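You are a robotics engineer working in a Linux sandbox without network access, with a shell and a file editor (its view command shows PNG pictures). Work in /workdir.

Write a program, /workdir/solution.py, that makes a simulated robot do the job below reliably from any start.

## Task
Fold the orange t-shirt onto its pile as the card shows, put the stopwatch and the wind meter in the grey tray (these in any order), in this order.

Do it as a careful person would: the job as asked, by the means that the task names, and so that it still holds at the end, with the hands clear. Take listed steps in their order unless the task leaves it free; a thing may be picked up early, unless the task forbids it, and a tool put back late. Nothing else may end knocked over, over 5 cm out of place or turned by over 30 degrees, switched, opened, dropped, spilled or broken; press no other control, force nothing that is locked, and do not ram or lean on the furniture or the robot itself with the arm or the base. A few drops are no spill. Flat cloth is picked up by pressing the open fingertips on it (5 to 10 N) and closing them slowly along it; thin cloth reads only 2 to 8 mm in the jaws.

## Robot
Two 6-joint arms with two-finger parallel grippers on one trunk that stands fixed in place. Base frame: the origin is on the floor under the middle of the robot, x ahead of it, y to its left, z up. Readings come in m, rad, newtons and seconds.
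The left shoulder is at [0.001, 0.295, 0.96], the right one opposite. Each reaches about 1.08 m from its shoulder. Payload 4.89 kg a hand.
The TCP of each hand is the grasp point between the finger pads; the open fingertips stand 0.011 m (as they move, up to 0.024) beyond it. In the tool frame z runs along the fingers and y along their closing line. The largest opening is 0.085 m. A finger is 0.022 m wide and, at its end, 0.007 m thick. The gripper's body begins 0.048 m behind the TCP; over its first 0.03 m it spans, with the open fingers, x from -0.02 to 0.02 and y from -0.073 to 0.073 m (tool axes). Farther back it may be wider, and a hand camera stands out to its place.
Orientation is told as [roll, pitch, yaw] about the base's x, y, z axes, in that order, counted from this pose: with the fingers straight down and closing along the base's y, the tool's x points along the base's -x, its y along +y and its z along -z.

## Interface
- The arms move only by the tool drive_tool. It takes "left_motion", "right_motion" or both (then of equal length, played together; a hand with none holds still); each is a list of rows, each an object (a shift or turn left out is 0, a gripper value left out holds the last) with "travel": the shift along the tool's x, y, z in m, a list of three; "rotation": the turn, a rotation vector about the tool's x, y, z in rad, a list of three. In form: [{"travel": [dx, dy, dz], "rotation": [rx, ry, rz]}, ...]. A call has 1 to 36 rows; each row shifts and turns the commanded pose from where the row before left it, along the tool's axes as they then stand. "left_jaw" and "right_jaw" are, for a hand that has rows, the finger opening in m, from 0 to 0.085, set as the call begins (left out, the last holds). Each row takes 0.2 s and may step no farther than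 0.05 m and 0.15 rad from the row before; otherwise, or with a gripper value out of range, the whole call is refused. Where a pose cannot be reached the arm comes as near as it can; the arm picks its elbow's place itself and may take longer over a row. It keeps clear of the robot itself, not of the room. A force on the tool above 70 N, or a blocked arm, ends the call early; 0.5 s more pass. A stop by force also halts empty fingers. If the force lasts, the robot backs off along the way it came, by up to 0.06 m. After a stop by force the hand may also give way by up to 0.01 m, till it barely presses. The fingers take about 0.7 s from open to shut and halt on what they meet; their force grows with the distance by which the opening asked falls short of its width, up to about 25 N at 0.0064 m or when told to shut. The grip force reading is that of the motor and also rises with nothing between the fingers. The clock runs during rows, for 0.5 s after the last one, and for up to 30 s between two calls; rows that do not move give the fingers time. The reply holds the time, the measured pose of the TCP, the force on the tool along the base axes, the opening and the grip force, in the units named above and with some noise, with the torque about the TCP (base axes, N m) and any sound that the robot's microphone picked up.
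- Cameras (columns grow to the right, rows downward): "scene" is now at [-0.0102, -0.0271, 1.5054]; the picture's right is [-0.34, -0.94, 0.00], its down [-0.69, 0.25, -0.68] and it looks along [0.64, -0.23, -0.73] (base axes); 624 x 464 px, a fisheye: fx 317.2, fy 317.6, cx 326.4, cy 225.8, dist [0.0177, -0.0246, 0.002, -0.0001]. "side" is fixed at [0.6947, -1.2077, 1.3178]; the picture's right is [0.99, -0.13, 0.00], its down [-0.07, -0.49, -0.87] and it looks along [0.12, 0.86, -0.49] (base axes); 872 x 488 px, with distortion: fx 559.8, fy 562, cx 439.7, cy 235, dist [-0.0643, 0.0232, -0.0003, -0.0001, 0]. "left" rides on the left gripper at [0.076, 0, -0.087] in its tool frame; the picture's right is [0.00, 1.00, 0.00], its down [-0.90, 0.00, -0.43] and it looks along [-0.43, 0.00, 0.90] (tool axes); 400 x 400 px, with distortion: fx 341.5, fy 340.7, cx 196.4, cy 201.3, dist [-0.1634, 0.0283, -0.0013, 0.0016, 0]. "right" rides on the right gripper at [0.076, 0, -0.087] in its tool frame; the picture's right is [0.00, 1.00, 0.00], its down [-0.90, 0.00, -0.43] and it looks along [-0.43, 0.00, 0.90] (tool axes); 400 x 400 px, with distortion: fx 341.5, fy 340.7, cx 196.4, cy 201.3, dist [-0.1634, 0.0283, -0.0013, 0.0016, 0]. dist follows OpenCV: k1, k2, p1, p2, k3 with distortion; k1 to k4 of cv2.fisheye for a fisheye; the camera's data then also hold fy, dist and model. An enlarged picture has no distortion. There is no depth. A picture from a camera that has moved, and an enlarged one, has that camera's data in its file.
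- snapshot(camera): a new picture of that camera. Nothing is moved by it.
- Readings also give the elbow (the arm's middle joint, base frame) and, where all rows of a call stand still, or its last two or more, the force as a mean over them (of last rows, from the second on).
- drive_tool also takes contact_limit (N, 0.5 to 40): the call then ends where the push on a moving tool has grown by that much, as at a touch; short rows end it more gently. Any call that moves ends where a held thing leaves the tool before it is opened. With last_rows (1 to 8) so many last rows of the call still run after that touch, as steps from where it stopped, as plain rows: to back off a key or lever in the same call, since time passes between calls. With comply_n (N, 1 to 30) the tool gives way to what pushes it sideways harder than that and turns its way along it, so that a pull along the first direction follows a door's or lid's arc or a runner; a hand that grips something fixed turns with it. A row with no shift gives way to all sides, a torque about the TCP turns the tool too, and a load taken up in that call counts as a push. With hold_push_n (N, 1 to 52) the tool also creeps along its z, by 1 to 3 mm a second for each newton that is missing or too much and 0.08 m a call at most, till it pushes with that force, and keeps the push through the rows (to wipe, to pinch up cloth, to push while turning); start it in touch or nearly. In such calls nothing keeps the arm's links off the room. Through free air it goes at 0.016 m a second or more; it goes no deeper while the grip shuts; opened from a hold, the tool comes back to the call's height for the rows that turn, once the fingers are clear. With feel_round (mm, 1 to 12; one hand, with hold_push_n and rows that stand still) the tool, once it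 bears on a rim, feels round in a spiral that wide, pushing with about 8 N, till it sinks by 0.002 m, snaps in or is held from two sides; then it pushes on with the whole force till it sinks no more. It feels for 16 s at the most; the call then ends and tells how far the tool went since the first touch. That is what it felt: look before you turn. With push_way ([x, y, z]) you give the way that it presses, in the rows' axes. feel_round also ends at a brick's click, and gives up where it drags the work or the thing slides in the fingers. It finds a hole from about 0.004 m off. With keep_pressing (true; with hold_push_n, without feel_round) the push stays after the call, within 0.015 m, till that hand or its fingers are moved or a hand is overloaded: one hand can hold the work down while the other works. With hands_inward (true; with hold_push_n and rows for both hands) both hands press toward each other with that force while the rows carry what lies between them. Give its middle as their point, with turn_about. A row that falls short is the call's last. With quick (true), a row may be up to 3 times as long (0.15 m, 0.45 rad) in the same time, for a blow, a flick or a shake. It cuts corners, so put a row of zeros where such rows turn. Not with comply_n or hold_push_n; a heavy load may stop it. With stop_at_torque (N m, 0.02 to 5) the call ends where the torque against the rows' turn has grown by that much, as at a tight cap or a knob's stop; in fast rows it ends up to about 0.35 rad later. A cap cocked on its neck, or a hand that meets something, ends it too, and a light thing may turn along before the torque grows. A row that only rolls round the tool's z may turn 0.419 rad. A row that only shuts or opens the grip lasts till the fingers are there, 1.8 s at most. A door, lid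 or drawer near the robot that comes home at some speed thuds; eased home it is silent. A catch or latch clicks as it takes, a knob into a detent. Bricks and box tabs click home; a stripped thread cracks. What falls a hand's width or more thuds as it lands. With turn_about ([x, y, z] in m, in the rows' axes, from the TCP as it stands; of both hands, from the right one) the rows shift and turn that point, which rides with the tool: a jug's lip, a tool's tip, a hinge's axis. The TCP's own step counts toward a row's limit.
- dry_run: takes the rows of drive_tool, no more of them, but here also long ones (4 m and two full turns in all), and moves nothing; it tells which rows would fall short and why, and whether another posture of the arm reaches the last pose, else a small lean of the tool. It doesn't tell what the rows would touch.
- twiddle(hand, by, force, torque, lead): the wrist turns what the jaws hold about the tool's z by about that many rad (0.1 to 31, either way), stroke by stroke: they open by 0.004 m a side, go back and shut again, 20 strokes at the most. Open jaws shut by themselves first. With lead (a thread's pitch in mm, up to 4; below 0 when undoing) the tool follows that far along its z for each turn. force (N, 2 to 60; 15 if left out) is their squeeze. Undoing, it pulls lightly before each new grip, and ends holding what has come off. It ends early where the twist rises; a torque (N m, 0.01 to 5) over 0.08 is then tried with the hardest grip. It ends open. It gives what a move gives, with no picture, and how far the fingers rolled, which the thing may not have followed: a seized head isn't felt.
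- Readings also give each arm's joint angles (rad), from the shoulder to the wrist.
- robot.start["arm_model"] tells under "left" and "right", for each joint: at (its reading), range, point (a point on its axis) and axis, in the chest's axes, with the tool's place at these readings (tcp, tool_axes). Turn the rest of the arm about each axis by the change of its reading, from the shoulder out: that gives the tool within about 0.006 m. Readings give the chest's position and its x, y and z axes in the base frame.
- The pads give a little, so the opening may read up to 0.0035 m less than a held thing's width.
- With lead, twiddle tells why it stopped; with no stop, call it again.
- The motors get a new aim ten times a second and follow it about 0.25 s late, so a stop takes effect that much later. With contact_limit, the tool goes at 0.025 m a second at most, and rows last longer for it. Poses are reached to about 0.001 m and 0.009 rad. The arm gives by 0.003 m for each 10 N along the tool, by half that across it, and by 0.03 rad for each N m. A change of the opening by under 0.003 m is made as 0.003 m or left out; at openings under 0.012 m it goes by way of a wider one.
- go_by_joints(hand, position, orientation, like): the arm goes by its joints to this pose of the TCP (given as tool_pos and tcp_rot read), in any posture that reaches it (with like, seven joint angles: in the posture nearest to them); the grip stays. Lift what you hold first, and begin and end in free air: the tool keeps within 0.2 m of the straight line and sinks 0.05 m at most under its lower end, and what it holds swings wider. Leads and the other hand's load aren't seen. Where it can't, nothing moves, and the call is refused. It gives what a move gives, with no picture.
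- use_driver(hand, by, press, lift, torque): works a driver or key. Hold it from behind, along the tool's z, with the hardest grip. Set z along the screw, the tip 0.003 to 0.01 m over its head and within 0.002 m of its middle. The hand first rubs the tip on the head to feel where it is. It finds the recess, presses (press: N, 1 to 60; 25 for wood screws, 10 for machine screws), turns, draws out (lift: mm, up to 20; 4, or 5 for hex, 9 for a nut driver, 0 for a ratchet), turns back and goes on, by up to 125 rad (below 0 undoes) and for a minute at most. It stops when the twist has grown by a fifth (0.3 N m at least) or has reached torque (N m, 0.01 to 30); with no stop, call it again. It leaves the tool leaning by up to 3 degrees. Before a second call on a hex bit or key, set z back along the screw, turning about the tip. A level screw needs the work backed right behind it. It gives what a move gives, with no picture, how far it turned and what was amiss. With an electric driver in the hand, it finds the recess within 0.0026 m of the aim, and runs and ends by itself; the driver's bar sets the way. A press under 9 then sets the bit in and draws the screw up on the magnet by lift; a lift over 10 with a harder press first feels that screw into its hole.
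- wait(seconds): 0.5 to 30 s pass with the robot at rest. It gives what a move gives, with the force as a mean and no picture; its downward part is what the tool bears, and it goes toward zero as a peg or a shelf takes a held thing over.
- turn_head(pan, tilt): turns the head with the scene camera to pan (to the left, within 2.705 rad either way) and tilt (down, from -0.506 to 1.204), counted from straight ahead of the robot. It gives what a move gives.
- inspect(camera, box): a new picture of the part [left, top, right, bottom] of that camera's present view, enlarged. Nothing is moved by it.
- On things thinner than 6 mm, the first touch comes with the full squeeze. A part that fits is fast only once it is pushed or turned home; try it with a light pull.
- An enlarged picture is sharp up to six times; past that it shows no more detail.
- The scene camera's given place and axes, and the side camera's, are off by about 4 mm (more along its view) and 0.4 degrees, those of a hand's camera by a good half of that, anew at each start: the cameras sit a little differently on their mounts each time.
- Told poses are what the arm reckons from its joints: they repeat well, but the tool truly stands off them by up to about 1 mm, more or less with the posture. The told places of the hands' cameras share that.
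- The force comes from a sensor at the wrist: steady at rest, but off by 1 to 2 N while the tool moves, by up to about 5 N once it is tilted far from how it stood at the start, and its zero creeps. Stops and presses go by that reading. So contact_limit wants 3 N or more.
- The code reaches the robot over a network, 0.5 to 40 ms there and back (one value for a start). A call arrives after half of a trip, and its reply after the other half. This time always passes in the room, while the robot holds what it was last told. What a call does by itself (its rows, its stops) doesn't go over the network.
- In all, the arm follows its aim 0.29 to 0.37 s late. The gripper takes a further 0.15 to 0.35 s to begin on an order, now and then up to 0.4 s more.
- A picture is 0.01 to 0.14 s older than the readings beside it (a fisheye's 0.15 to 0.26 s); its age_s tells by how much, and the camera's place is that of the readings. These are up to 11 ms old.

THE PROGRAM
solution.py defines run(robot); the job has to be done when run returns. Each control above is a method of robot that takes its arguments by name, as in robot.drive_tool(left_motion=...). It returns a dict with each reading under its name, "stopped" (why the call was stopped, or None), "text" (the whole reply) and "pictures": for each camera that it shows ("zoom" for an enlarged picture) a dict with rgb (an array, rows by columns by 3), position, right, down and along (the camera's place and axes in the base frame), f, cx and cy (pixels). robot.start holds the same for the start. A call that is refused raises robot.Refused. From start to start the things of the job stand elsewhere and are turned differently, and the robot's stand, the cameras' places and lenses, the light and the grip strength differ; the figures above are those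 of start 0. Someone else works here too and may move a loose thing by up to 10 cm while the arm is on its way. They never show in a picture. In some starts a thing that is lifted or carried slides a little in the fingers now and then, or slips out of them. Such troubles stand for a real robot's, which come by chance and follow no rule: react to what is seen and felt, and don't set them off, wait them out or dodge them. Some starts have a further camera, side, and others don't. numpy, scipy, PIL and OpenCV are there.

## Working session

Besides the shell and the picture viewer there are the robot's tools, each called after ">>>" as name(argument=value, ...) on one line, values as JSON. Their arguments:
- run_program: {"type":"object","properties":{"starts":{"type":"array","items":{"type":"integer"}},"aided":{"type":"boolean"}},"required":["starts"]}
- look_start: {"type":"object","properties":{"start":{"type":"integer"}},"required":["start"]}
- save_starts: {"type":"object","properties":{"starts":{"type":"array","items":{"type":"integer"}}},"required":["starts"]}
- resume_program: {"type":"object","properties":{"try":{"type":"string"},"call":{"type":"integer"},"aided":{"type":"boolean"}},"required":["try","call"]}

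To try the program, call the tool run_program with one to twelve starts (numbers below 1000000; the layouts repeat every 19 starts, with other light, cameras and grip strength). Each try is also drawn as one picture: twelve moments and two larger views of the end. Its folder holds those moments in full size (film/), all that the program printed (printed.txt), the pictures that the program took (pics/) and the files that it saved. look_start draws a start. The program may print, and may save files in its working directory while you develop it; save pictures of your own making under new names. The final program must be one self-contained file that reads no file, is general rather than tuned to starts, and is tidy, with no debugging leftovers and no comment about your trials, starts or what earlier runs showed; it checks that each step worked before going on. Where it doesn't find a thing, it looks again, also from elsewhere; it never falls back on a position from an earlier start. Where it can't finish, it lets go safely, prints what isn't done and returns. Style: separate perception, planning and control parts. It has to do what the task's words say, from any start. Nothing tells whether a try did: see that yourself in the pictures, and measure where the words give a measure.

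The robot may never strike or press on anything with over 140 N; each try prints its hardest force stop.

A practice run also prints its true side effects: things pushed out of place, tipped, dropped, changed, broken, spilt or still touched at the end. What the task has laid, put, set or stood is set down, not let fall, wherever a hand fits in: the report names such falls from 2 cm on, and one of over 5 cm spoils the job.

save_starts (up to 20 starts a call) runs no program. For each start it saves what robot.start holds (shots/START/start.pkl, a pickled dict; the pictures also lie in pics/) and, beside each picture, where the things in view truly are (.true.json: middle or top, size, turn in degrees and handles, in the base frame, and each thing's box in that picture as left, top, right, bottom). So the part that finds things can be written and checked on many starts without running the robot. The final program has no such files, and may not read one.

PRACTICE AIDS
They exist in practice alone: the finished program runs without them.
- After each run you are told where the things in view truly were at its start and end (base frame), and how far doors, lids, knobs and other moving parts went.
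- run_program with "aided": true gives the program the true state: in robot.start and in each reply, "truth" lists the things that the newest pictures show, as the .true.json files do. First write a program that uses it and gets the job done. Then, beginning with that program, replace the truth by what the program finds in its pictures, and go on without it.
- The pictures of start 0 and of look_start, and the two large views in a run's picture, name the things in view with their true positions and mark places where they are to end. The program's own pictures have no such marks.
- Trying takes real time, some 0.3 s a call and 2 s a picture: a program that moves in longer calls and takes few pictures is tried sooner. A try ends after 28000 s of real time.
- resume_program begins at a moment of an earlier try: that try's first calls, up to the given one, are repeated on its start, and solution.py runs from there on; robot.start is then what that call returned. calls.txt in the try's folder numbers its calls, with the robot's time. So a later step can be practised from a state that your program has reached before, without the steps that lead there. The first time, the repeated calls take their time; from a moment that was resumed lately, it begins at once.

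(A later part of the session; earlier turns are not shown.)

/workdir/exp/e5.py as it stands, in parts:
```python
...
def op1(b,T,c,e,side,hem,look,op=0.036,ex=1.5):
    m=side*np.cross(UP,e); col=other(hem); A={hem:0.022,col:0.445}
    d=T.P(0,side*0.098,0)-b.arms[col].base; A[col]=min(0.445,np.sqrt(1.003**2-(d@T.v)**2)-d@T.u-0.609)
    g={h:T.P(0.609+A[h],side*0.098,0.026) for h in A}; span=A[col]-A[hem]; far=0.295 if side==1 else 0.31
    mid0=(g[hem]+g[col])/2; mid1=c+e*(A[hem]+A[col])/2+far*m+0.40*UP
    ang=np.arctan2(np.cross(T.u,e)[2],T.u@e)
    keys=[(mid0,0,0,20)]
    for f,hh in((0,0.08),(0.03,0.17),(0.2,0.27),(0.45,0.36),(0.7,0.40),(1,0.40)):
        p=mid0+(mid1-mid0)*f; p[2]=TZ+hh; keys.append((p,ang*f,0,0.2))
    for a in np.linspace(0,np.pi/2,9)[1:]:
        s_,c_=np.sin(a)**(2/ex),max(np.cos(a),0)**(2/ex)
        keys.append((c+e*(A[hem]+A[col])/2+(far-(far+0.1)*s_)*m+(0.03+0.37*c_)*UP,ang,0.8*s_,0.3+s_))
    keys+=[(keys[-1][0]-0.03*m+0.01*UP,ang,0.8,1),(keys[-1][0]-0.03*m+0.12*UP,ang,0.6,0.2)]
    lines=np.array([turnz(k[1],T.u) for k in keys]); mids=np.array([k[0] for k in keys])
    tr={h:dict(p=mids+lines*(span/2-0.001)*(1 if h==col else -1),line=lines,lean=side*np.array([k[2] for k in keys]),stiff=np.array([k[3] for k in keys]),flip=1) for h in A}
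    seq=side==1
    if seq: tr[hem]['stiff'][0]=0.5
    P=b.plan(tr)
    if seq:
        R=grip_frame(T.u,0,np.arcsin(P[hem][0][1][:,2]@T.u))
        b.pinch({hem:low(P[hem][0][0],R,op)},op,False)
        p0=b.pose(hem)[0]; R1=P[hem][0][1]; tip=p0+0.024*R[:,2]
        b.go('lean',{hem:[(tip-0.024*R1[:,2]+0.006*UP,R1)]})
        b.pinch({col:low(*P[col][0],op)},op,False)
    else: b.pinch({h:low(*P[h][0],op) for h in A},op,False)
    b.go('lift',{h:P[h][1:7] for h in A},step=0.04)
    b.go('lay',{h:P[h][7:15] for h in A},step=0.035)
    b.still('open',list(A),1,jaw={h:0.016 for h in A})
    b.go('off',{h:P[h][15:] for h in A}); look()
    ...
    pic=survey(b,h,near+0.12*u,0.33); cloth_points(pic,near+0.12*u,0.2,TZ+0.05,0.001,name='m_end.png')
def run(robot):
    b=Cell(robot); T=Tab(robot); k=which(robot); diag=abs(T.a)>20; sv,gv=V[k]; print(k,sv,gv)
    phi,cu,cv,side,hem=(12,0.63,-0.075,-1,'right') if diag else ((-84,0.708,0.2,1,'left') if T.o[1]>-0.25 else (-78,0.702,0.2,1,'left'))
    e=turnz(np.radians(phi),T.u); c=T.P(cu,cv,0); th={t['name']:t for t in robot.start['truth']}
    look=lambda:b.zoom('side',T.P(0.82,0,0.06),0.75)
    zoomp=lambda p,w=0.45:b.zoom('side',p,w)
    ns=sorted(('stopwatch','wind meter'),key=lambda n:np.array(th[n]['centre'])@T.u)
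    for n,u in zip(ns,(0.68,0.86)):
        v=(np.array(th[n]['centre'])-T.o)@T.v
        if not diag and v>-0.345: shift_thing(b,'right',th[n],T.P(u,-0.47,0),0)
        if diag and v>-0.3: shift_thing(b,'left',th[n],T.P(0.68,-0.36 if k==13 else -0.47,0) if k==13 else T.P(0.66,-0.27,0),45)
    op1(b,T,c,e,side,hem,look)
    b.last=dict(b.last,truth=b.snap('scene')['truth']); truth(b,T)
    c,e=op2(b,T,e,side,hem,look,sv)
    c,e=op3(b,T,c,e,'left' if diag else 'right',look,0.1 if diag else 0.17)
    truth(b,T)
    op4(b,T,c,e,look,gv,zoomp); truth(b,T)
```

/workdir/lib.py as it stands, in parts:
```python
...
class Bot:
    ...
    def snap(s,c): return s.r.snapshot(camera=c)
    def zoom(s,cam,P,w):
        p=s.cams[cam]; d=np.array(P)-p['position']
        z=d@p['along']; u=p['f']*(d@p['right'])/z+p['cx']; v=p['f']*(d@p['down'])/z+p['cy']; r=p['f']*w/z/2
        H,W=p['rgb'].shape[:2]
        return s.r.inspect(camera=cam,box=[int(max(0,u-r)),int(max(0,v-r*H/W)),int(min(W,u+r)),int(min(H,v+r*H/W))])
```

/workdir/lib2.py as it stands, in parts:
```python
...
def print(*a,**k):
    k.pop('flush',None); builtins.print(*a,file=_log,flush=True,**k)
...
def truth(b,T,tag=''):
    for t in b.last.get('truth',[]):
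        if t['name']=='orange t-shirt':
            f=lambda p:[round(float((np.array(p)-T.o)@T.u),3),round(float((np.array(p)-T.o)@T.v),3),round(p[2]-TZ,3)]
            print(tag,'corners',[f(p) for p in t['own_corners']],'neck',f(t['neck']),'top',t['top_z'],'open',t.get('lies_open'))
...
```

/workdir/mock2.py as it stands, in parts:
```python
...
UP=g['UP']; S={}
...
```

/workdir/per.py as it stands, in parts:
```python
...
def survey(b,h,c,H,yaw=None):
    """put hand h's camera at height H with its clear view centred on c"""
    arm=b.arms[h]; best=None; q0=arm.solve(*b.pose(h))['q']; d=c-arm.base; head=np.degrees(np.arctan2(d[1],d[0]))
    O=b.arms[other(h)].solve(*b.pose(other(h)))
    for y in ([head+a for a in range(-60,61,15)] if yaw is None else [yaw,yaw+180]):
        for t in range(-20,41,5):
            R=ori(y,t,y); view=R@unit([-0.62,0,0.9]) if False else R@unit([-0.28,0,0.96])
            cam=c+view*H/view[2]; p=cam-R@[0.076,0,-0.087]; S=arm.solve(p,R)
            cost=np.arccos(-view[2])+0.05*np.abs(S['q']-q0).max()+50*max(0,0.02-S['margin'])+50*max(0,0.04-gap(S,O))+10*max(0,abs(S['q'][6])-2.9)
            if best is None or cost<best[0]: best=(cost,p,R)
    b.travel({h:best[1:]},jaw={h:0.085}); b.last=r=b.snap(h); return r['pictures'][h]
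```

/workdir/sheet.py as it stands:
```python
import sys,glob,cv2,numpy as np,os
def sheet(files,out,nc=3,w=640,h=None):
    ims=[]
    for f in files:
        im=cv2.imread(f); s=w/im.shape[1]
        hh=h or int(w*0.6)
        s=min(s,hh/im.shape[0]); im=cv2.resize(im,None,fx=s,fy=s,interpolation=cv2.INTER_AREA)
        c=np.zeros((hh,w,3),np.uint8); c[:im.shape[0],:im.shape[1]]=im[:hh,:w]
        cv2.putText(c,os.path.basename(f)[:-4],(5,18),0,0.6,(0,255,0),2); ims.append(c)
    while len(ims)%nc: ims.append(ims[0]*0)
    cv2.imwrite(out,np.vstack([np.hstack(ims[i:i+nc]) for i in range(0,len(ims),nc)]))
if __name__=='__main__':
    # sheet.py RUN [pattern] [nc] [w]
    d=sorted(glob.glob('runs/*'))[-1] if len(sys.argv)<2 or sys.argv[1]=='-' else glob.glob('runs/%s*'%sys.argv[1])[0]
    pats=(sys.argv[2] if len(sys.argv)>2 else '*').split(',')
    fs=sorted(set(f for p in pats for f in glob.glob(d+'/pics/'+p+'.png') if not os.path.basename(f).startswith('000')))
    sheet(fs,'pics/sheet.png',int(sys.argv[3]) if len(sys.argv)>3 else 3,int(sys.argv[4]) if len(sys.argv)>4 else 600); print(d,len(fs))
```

View /workdir/pics/sheet.png

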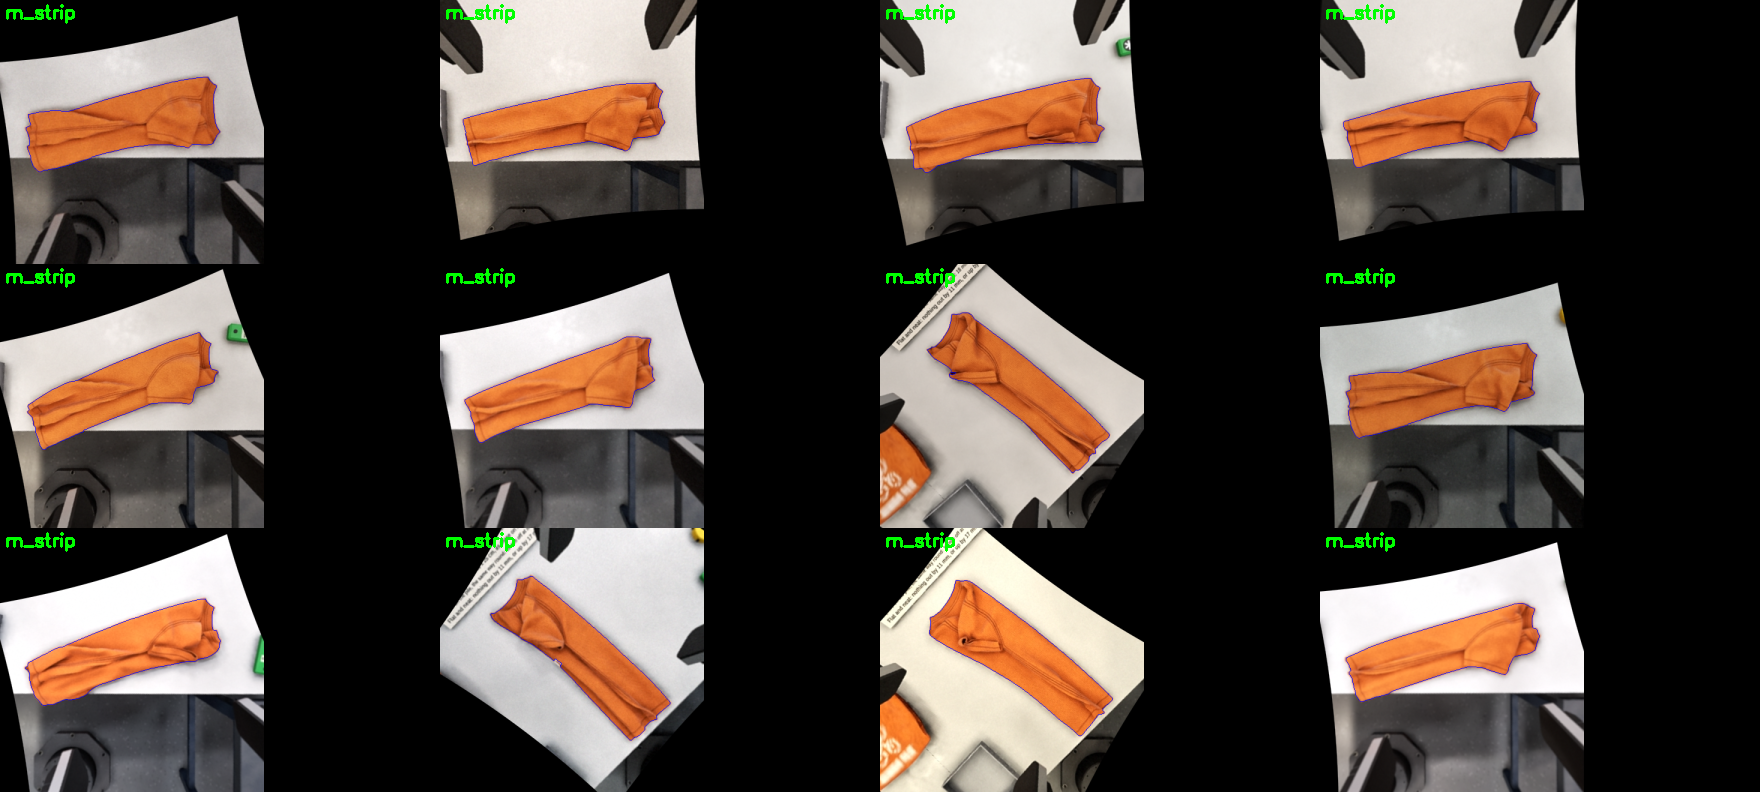

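```bash
cd /workdir && python3 -c "
from sheet import sheet
import glob
fs=[]
for k in [0,1,6,8,13]:
    fs+=sorted(glob.glob('runs/007_start%d/pics/*zoom.png'%k))[:3]
sheet(fs,'pics/sheet.png',3,600,330)"; grep -h corners runs/007_*/log.txt; cat runs/007_start1/log.txt | cut -c1-260 | sed -n 7,50p
```

```text
 corners [[0.666, 0.194, 0.016], [0.787, 0.21, 0.002], [0.953, -0.153, 0.003], [0.762, -0.175, 0.009]] neck [0.696, -0.282, 0.002] top 0.781 open 0.64
 corners [[0.691, 0.199, 0.015], [0.811, 0.21, 0.002], [0.949, -0.158, 0.002], [0.758, -0.176, 0.01]] neck [0.688, -0.28, 0.002] top 0.777 open 0.6
 corners [[0.655, 0.189, 0.004], [0.778, 0.22, 0.002], [0.981, -0.128, 0.002], [0.795, -0.169, 0.01]] neck [0.735, -0.281, 0.002] top 0.779 open 0.64
 corners [[0.635, -0.159, 0.002], [0.619, -0.014, 0.007], [1.009, -0.007, 0.005], [1.029, -0.195, 0.003]] neck [1.083, 0.078, 0.002] top 0.773 open 0.64
 corners [[0.642, -0.174, 0.002], [0.622, -0.039, 0.007], [1.009, -0.017, 0.008], [1.013, -0.196, 0.001]] neck [1.082, 0.071, 0.002] top 0.775 open 0.63
 corners [[0.663, 0.193, 0.007], [0.8, 0.219, 0.002], [0.967, -0.135, 0.004], [0.803, -0.165, 0.009]] neck [0.742, -0.278, 0.002] top 0.775 open 0.61
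 corners [[0.664, 0.19, 0.005], [0.792, 0.211, 0.002], [0.954, -0.157, 0.003], [0.766, -0.173, 0.011]] neck [0.695, -0.283, 0.002] top 0.777 open 0.63
 corners [[0.69, 0.193, 0.02], [0.804, 0.205, 0.002], [0.94, -0.158, 0.004], [0.762, -0.173, 0.009]] neck [0.686, -0.277, 0.002] top 0.783 open 0.58
 corners [[0.648, 0.187, 0.004], [0.77, 0.22, 0.002], [0.982, -0.124, 0.004], [0.795, -0.167, 0.009]] neck [0.739, -0.279, 0.002] top 0.776 open 0.62
 corners [[0.645, 0.188, 0.008], [0.782, 0.224, 0.002], [0.972, -0.124, 0.003], [0.808, -0.162, 0.009]] neck [0.753, -0.272, 0.002] top 0.775 open 0.61
 corners [[0.639, -0.168, 0.002], [0.615, -0.013, 0.008], [1.009, -0.009, 0.008], [1.03, -0.199, 0.002]] neck [1.085, 0.076, 0.002] top 0.772 open 0.64
 corners [[0.669, 0.192, 0.005], [0.79, 0.209, 0.002], [0.954, -0.153, 0.003], [0.771, -0.17, 0.005]] neck [0.697, -0.282, 0.002] top 0.783 open 0.61
up t=10.3 real=14  | r p[0.8596, -0.6998, 0.8651] r[0.0, -0.002, 0.002] F[-0.1, 0.2, 0.3] op 0.0804 g 0 
plan cost 0.72 slack [-0.     0.019  0.159  0.081 -0.     0.015  0.15   0.092 -0.   ] cpu 0.8
    [0, 4, 9, 16, 25, 37, 60, 43, 29, 28, 31, 37, 42, 45, 46, 46, 34]
    [9, 8, 8, 8, 9, 11, 16, 13, 10, 9, 8, 8, 8, 7, 7, 7, 7]
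    [0, 7, 17, 28, 37, 40, 40, 28, 24, 26, 31, 37, 41, 45, 46, 46, 34]
    [25, 24, 24, 25, 25, 24, 23, 23, 23, 23, 23, 23, 23, 23, 23, 23, 23]
travel [0.035 0.033 0.031] [0.857]
travel t=14.2 real=19  | l p[0.6322, -0.1314, 0.7791] r[0.0, -0.152, -0.002] F[-0.4, 0.4, -0.1] op 0.0355 g 0 
down t=15.1 real=25  | l p[0.6325, -0.1309, 0.7662] r[0.0, -0.15, -0.002] F[-0.4, 0.7, 1.5] op 0.0360 g 0 
pinch t=16.8 real=48  | l p[0.6328, -0.131, 0.767] r[0.002, -0.152, -0.002] F[0.0, 0.8, 2.6] op 0.0032 g 42 
lean t=17.7 real=59  | l p[0.6327, -0.1306, 0.7713] r[0.002, -0.15, -0.002] F[-0.4, 0.4, -0.8] op 0.0032 g 42 
travel [0.035 0.033 0.031] [0.855]
travel t=22.8 real=130  | r p[1.0205, -0.1317, 0.7808] r[0.0, -0.424, -0.005] F[-0.6, -0.3, 1.5] op 0.0355 g 0 
down t=23.7 real=142  | r p[1.0207, -0.1321, 0.7678] r[0.0, -0.424, -0.005] F[-1.0, 0.0, 2.3] op 0.0355 g 0 
pinch t=25.4 real=163  | r p[1.0198, -0.1319, 0.7684] r[0.0, -0.426, 0.005] F[-0.4, -0.3, 4.5] op 0.0032 g 42 
lift t=30.5 real=259  | l p[1.005, -0.0208, 1.1378] r[1.054, -0.141, -1.707] F[-4.0, 2.9, -0.7] op 0.0032 g 42 | r p[1.0413, -0.4091, 1.1382] r[0.738, -0.309, -1.737] F[0.4, 0.6, 2.1] op 0.0027 g 42 
lay t=35.6 real=329  | l p[0.6118, -0.0623, 0.77] r[0.806, -0.087, -1.564] F[-2.5, 2.2, 0.5] op 0.0032 g 42 | r p[0.6513, -0.4463, 0.77] r[0.834, -0.274, -1.764] F[0.2, 0.2, 2.5] op 0.0027 g 42 
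open t=37.1 real=346  | l p[0.6119, -0.0624, 0.769] r[0.806, -0.087, -1.564] F[-2.7, 1.9, -0.2] op 0.0160 g 0 | r p[0.6512, -0.4463, 0.7699] r[0.843, -0.275, -1.766] F[0.0, 0.1, 2.8] op 0.0156 g 0 
off t=38.6 real=360  | l p[0.5816, -0.0651, 0.8905] r[0.607, -0.108, -1.536] F[-1.8, 2.0, -0.5] op 0.0160 g 0 | r p[0.6216, -0.452, 0.8904] r[0.64, -0.327, -1.704] F[0.0, -0.2, 2.9] op 0.0156 g 0 
 corners [[0.691, 0.199, 0.015], [0.811, 0.21, 0.002], [0.949, -0.158, 0.002], [0.758, -0.176, 0.01]] neck [0.688, -0.28, 0.002] top 0.777 open 0.6
plan cost 0.00 slack [0.041 0.011 0.191 0.062 0.064 0.017 0.12  0.103 0.105] cpu 0.0
    [0, 4, 10, 17, 25, 33, 42, 52, 52, 40]
    [0, 0, 0, 0, 0, 0, 0, 0, 0, 0]
    [0, 4, 10, 17, 25, 33, 42, 52, 52, 40]
    [0, 0, 0, 0, 0, 0, 0, 0, 0, 0]
travel [0.035 0.033 0.031] [0.856, 0.853]
travel t=41.9 real=374  | l p[0.7971, -0.0476, 0.7772] r[-0.005, 0.0, -1.447] F[0.5, -0.2, 0.1] op 0.0260 g 0 | r p[0.908, -0.3611, 0.777] r[-0.002, 0.001, -0.938] F[-0.3, -0.3, -0.2] op 0.0257 g 0 
down t=42.8 real=384  | l p[0.7976, -0.0465, 0.7659] r[-0.003, 0.0, -1.447] F[0.1, -0.1, 0.6] op 0.0260 g 0 | r p[0.9076, -0.3618, 0.7665] r[-0.004, 0.003, -0.938] F[-0.6, 0.2, 1.0] op 0.0257 g 0 
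pinch t=48.7 real=476  | l p[0.7972, -0.0467, 0.7669] r[-0.003, -0.001, -1.447] F[-0.3, -0.1, 3.3] op 0.0032 g 41 | r p[0.9075, -0.3618, 0.7666] r[-0.002, 0.001, -0.938] F[-0.2, -0.4, 2.5] op 0.0036 g 8 
fold t=52.6 real=574  | l p[0.6644, -0.0644, 0.7684] r[0.902, 0.0, -1.445] F[-3.3, 2.0, 0.7] op 0.0027 g 39 | r p[0.6358, -0.3971, 0.7755] r[0.901, 0.002, -1.95] F[0.4, 0.3, 3.0] op 0.0032 g 7 
open t=54.0 real=605  | l p[0.6643, -0.0645, 0.7688] r[0.902, -0.002, -1.445] F[-3.0, 1.9, 1.6] op 0.0128 g 0 | r p[0.636, -0.3972, 0.7754] r[0.902, 0.002, -1.95] F[0.3, -0.1, 2.8] op 0.0133 g 0 
off t=55.9 real=642  | l p[0.6173, -0.0693, 0.8767] r[0.7, 0.005, -1.445] F[-2.3, 1.9, -1.1] op 0.0128 g 0 | r p[0.5884, -0.402, 0.8778] r[0.698, 0.004, -1.953] F[-0.2, -0.4, 2.6] op 0.0133 g 0 
travel [0.035 0.033 0.031] [0.902]
travel t=60.6 real=651  | l p[0.4792, 0.4396, 1.0585] r[-0.004, -0.007, -0.002] F[0.2, -0.4, -0.5] op 0.0128 g 0 
travel [0.035 0.033 0.031] [0.878]
travel t=65.4 real=660  | r p[0.7007, -0.2853, 1.1558] r[-0.005, 0.26, 0.126] F[0.9, -0.4, -1.5] op 0.0852 g 0 
strip L 0.426 W 0.124
plan cost 0.00 slack [0.111 0.008 0.201 0.047] cpu 0.0
    [0, -11, -17, 0, 2, 14, 24, 33, 43, 50, 57, 57, 40]
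    [0, 0, 0, 0, 0, 0, 0, 0, 0, 0, 0, 0, 0]
```

View /workdir/pics/sheet.png

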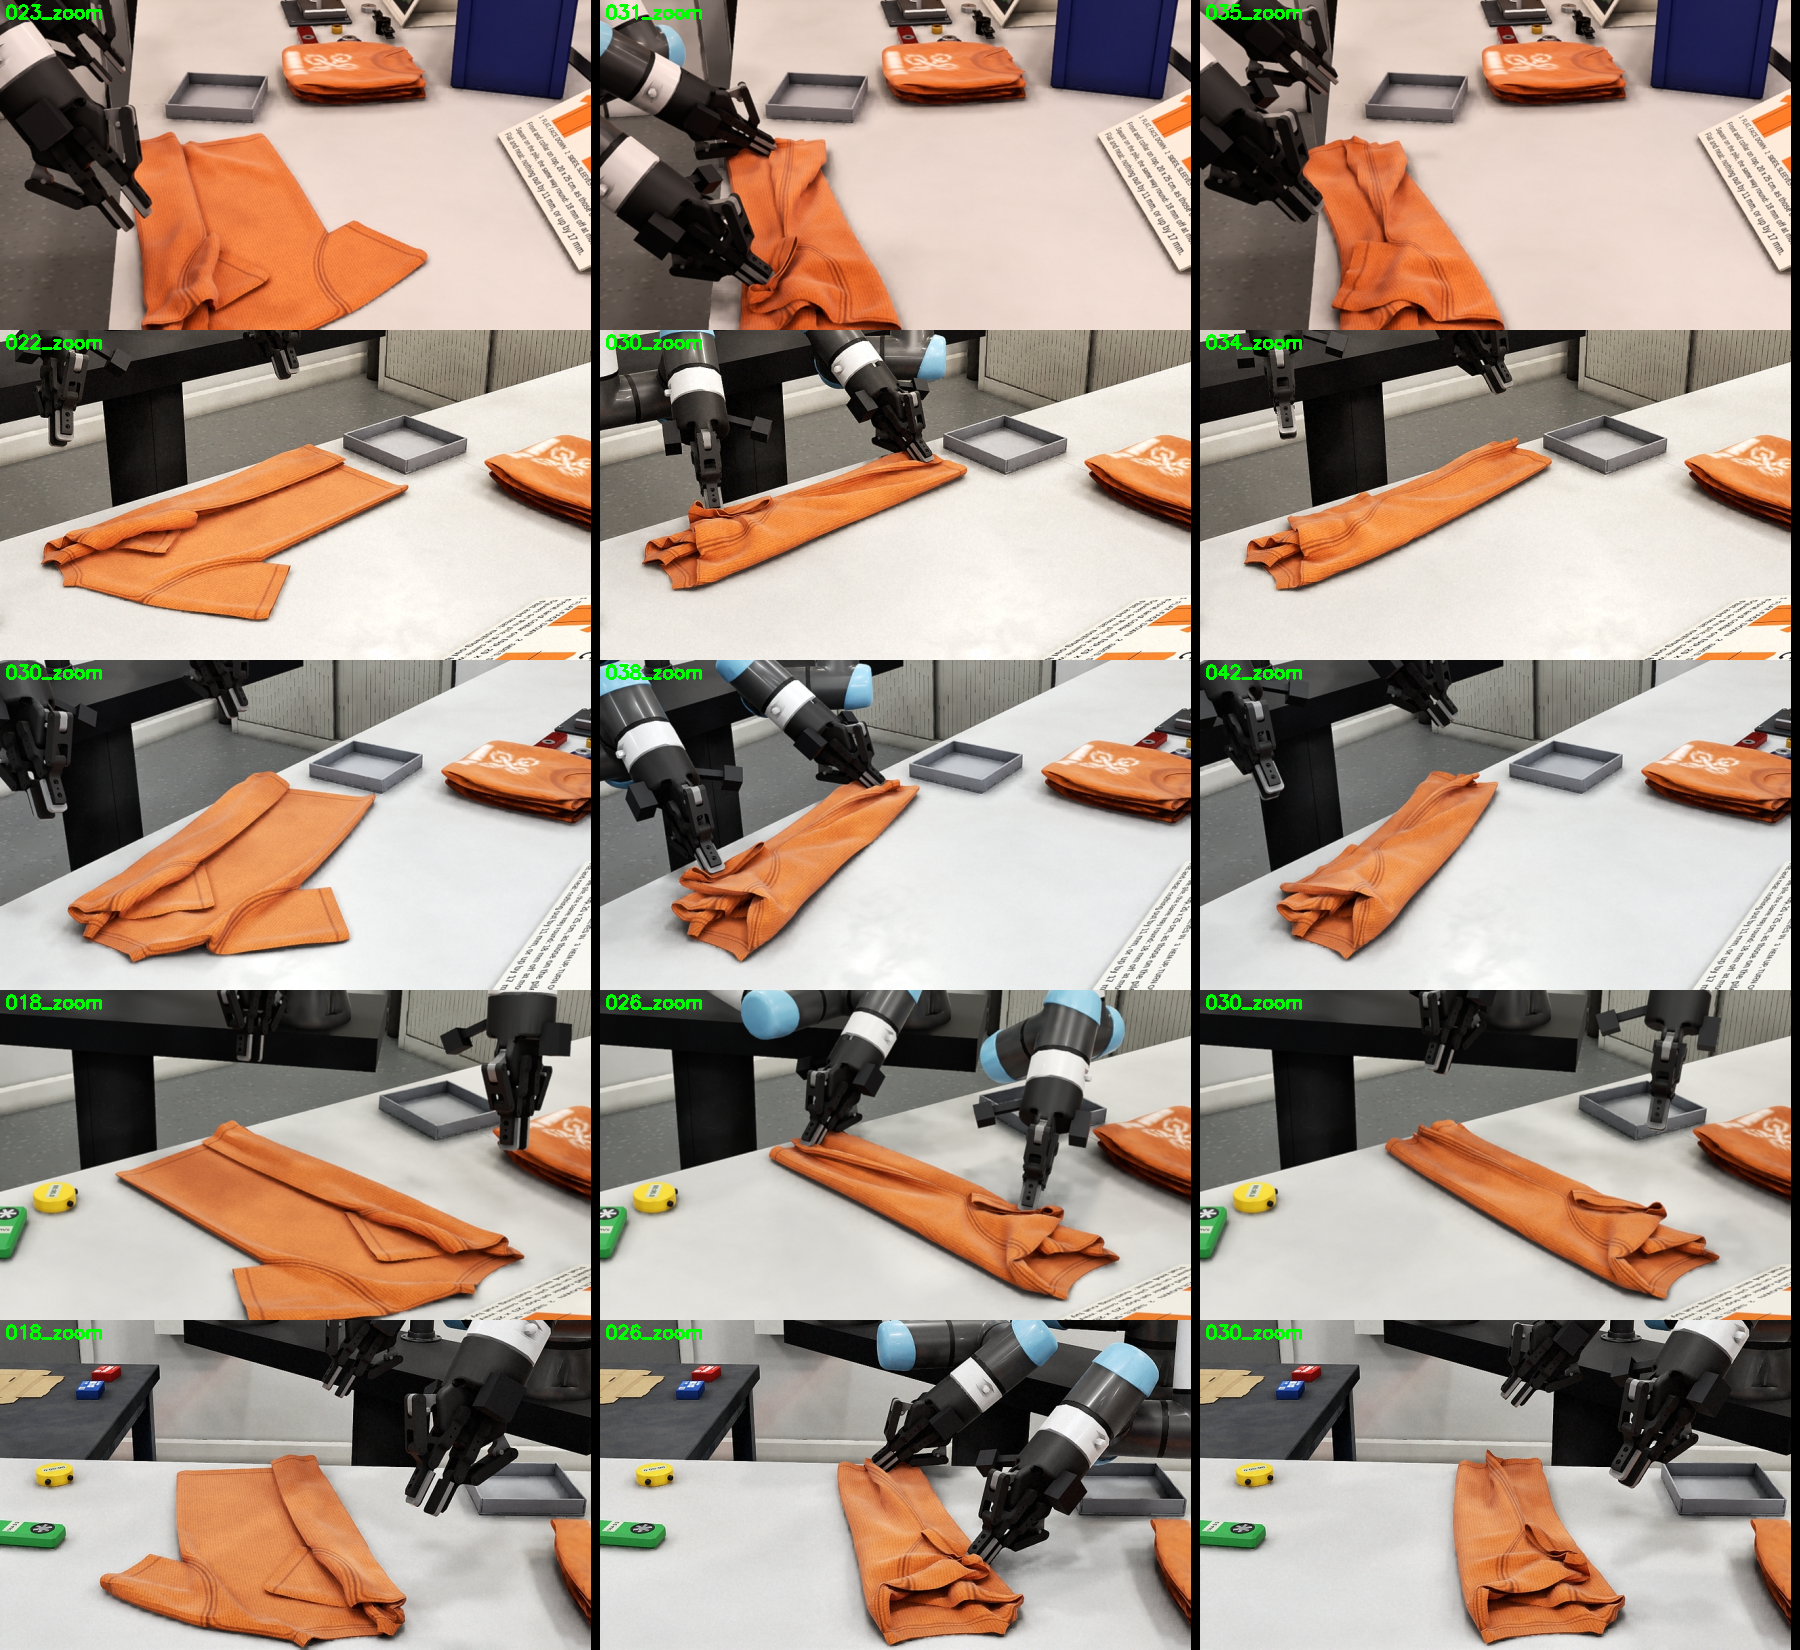

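```bash
cd /workdir && grep -h '^pinch' runs/007_start{0,2,4,8,13}/log.txt | sed -E 's/ p\[[^]]*\] r\[[^]]*\]//g' ; python3 - <<'E'
s=open('exp/e5.py').read()
old=s[s.index("    for a in np.linspace(0,np.pi/2,9)[1:]:"):s.index("    keys+=[(keys[-1][0]-0.03*m+0.01*UP")]
new='''    for D,hh in((far+0.085,0.35),(far+0.035,0.28),(0.275,0.225),(0.22,0.17),(0.165,0.12),(0.11,0.075),(0.055,0.042),(0,0.03)):
        s_=1-D/(far+0.1)
        keys.append((c+e*(A[hem]+A[col])/2+(D-0.1)*m+hh*UP,ang,0.8*s_**0.7,0.3+s_))
'''
s=s.replace(old,new)
s=s.replace("def run(robot):","def main(robot):")
s+='''
def run(robot):
    try: main(robot)
    except Exception:
        import traceback; print(traceback.format_exc())
'''
s=s.replace("    b.last=dict(b.last,truth=b.snap('scene')['truth']); truth(b,T)\n","    b.last=dict(b.last,truth=b.snap('scene')['truth']); truth(b,T)\n")
open('exp/e5.py','w').write(s)
s=open('per.py').read()
s=s.replace("b.last=r=b.snap(h); return","r=b.snap(h); b.last=dict(b.last,truth=r.get('truth',[])); return")
open('per.py','w').write(s)
E
cat mock.py mock2.py; cat lib.py kin.py lib2.py lib3.py per.py exp/e5.py > solution.py; python3 mock2.py 1 17 13 | tail -5; grep -E 'plan cost|Error' /tmp/m/log.txt
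```

```text
pinch t=19.8 real=67  | l F[0.9, -0.4, 4.5] op 0.0035 g 21 
pinch t=29.8 real=207  | r F[0.5, -1.5, 2.8] op 0.0035 g 22 
pinch t=53.4 real=471  | l F[1.2, 0.5, 3.0] op 0.0024 g 4 | r F[-0.5, -0.2, 2.6] op 0.0051 g 3 
pinch t=22.2 real=98  | l F[-1.2, 0.0, 3.5] op 0.0041 g 11 
pinch t=32.0 real=230  | r F[-0.8, -0.6, 5.6] op 0.0031 g 32 
pinch t=55.1 real=494  | l F[-0.3, 0.1, 2.1] op 0.0036 g 8 | r F[0.7, -1.0, 3.9] op 0.0053 g 4 
pinch t=20.8 real=114  | l F[0.2, -0.2, 4.4] op 0.0036 g 12 
pinch t=30.5 real=268  | r F[0.0, 0.4, 3.1] op 0.0036 g 29 
pinch t=54.3 real=529  | l F[0.2, -0.4, 3.0] op 0.0019 g 22 | r F[0.0, -0.6, 2.7] op 0.0043 g 9 
pinch t=26.1 real=147  | r F[0.0, 0.2, 3.0] op 0.0049 g 6 | l F[-0.2, -1.7, 4.5] op 0.0035 g 10 
pinch t=48.5 real=408  | r F[0.7, 0.7, 2.0] op 0.0024 g 24 | l F[-0.4, 0.3, 2.8] op 0.0046 g 3 
pinch t=25.4 real=123  | r F[2.3, 1.3, 3.2] op 0.0028 g 39 | l F[0.3, -0.6, 5.3] op 0.0036 g 7 
pinch t=48.3 real=422  | r F[0.3, -0.3, 2.2] op 0.0040 g 15 | l F[0.1, 0.3, 5.7] op 0.0032 g 12 
"""kinematic stand-in for the robot, to catch program errors before a slow run"""
import pickle,json,sys,numpy as np,glob
from scipy.spatial.transform import Rotation as Rot
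R0=np.diag([-1.,1.,-1.])
class Mock:
    class Refused(Exception): pass
    def __init__(s,k):
        s.start=pickle.load(open(f'/workdir/shots/{k}/start.pkl','rb')); s.st=dict(s.start)
        s.start['truth']=[t for f in glob.glob(f'/workdir/shots/{k}/pics/*.true.json') for t in json.load(open(f))['things']]
    def drive_tool(s,**a):
        n=0
        for h in('left','right'):
            rows=a.get(h+'_motion')
            if not rows: continue
            n=len(rows); assert n<=36
            p=np.array(s.st[h+'_tool_pos']);R=Rot.from_euler('xyz',s.st[h+'_tcp_rot']).as_matrix()@R0
            for r in rows:
                t=np.array(r.get('travel',[0,0,0.]));w=np.array(r.get('rotation',[0,0,0.])); k=3 if a.get('quick') else 1
                assert np.linalg.norm(t)<=0.05*k and np.linalg.norm(w)<=0.15*k,(t,w)
                p=p+R@t;R=R@Rot.from_rotvec(w).as_matrix()
            s.st[h+'_tool_pos']=p.round(4).tolist();s.st[h+'_tcp_rot']=Rot.from_matrix(R@R0).as_euler('xyz').round(3).tolist()
            if h+'_jaw' in a: s.st[h+'_opening']=max(a[h+'_jaw'],0.004)
        s.st['time_s']+=0.5+0.2*n
        return dict(s.st)
    def snapshot(s,camera): return dict(s.st,truth=s.start['truth'])
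    def inspect(s,camera,box): return dict(s.st,truth=s.start['truth'])
if __name__=='__main__':
    import os; os.makedirs('/tmp/m',exist_ok=True); os.chdir('/tmp/m')
    g={}; exec(compile(open('/workdir/solution.py').read(),'solution.py','exec'),g)
    for k in sys.argv[1:]: g['run'](Mock(int(k)))
"""plan check with ideal cloth"""
import sys,os; sys.path.insert(0,'/workdir'); from mock import *
os.makedirs('/tmp/m',exist_ok=True); os.chdir('/tmp/m')
g={}; exec(compile(open('/workdir/solution.py').read(),'solution.py','exec'),g)
UP=g['UP']; S={}
o1=g['op1']
def op1(b,T,c,e,side,*a,**k):
    o1(b,T,c,e,side,*a,**k); m=side*np.cross(UP,e); hc=c+.1825*m; tip=c+.387*e+.2745*m; S.update(c=c,e=e,n=0,diag=abs(T.a)>20)
    g['things']=lambda b:{'orange t-shirt':{'own_corners':[hc,hc,tip,tip]}}
g['op1']=op1
g['cloth_points']=lambda *a,**k:None
def box_fit(p,e):
    S['n']+=1
    return (S['c'],e,0.5,0.2) if S['n']==1 else (S['c']+(0.25-(0.1 if S['diag'] else 0.17))*e,e,0.25,0.2)
g['box_fit']=box_fit
for k in sys.argv[1:]: g['run'](Mock(int(k)))
plan cost 0.70 slack [-0.     0.019  0.159  0.08  -0.     0.015  0.15   0.091 -0.   ] cpu 1.4
plan cost 0.01 slack [-0.     0.011  0.179  0.086 -0.     0.017  0.111  0.089  0.13 ] cpu 0.3
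plan cost 0.00 slack [-0.     0.008  0.212  0.04 ] cpu 0.0
plan cost 0.08 slack [-0.     0.014  0.142  0.072] cpu 0.0
plan cost 2.23 slack [-0.004  0.018  0.154  0.074 -0.     0.015  0.163  0.075 -0.   ] cpu 1.9
plan cost 0.06 slack [-0.     0.008  0.189  0.089 -0.     0.016  0.129  0.092  0.133] cpu 0.3
plan cost 0.00 slack [0.08  0.008 0.194 0.053] cpu 0.0
plan cost 2.98 slack [-0.007  0.027  0.143  0.093] cpu 0.0
plan cost 2.71 slack [-0.     0.018  0.217  0.046 -0.006  0.018  0.158  0.061  0.001] cpu 5.3
plan cost 0.02 slack [-0.     0.011  0.251  0.037 -0.     0.016  0.172  0.096  0.061] cpu 0.4
plan cost 0.10 slack [0.    0.011 0.169 0.054] cpu 0.1
plan cost 0.00 slack [0.096 0.037 0.049 0.085] cpu 0.0
```

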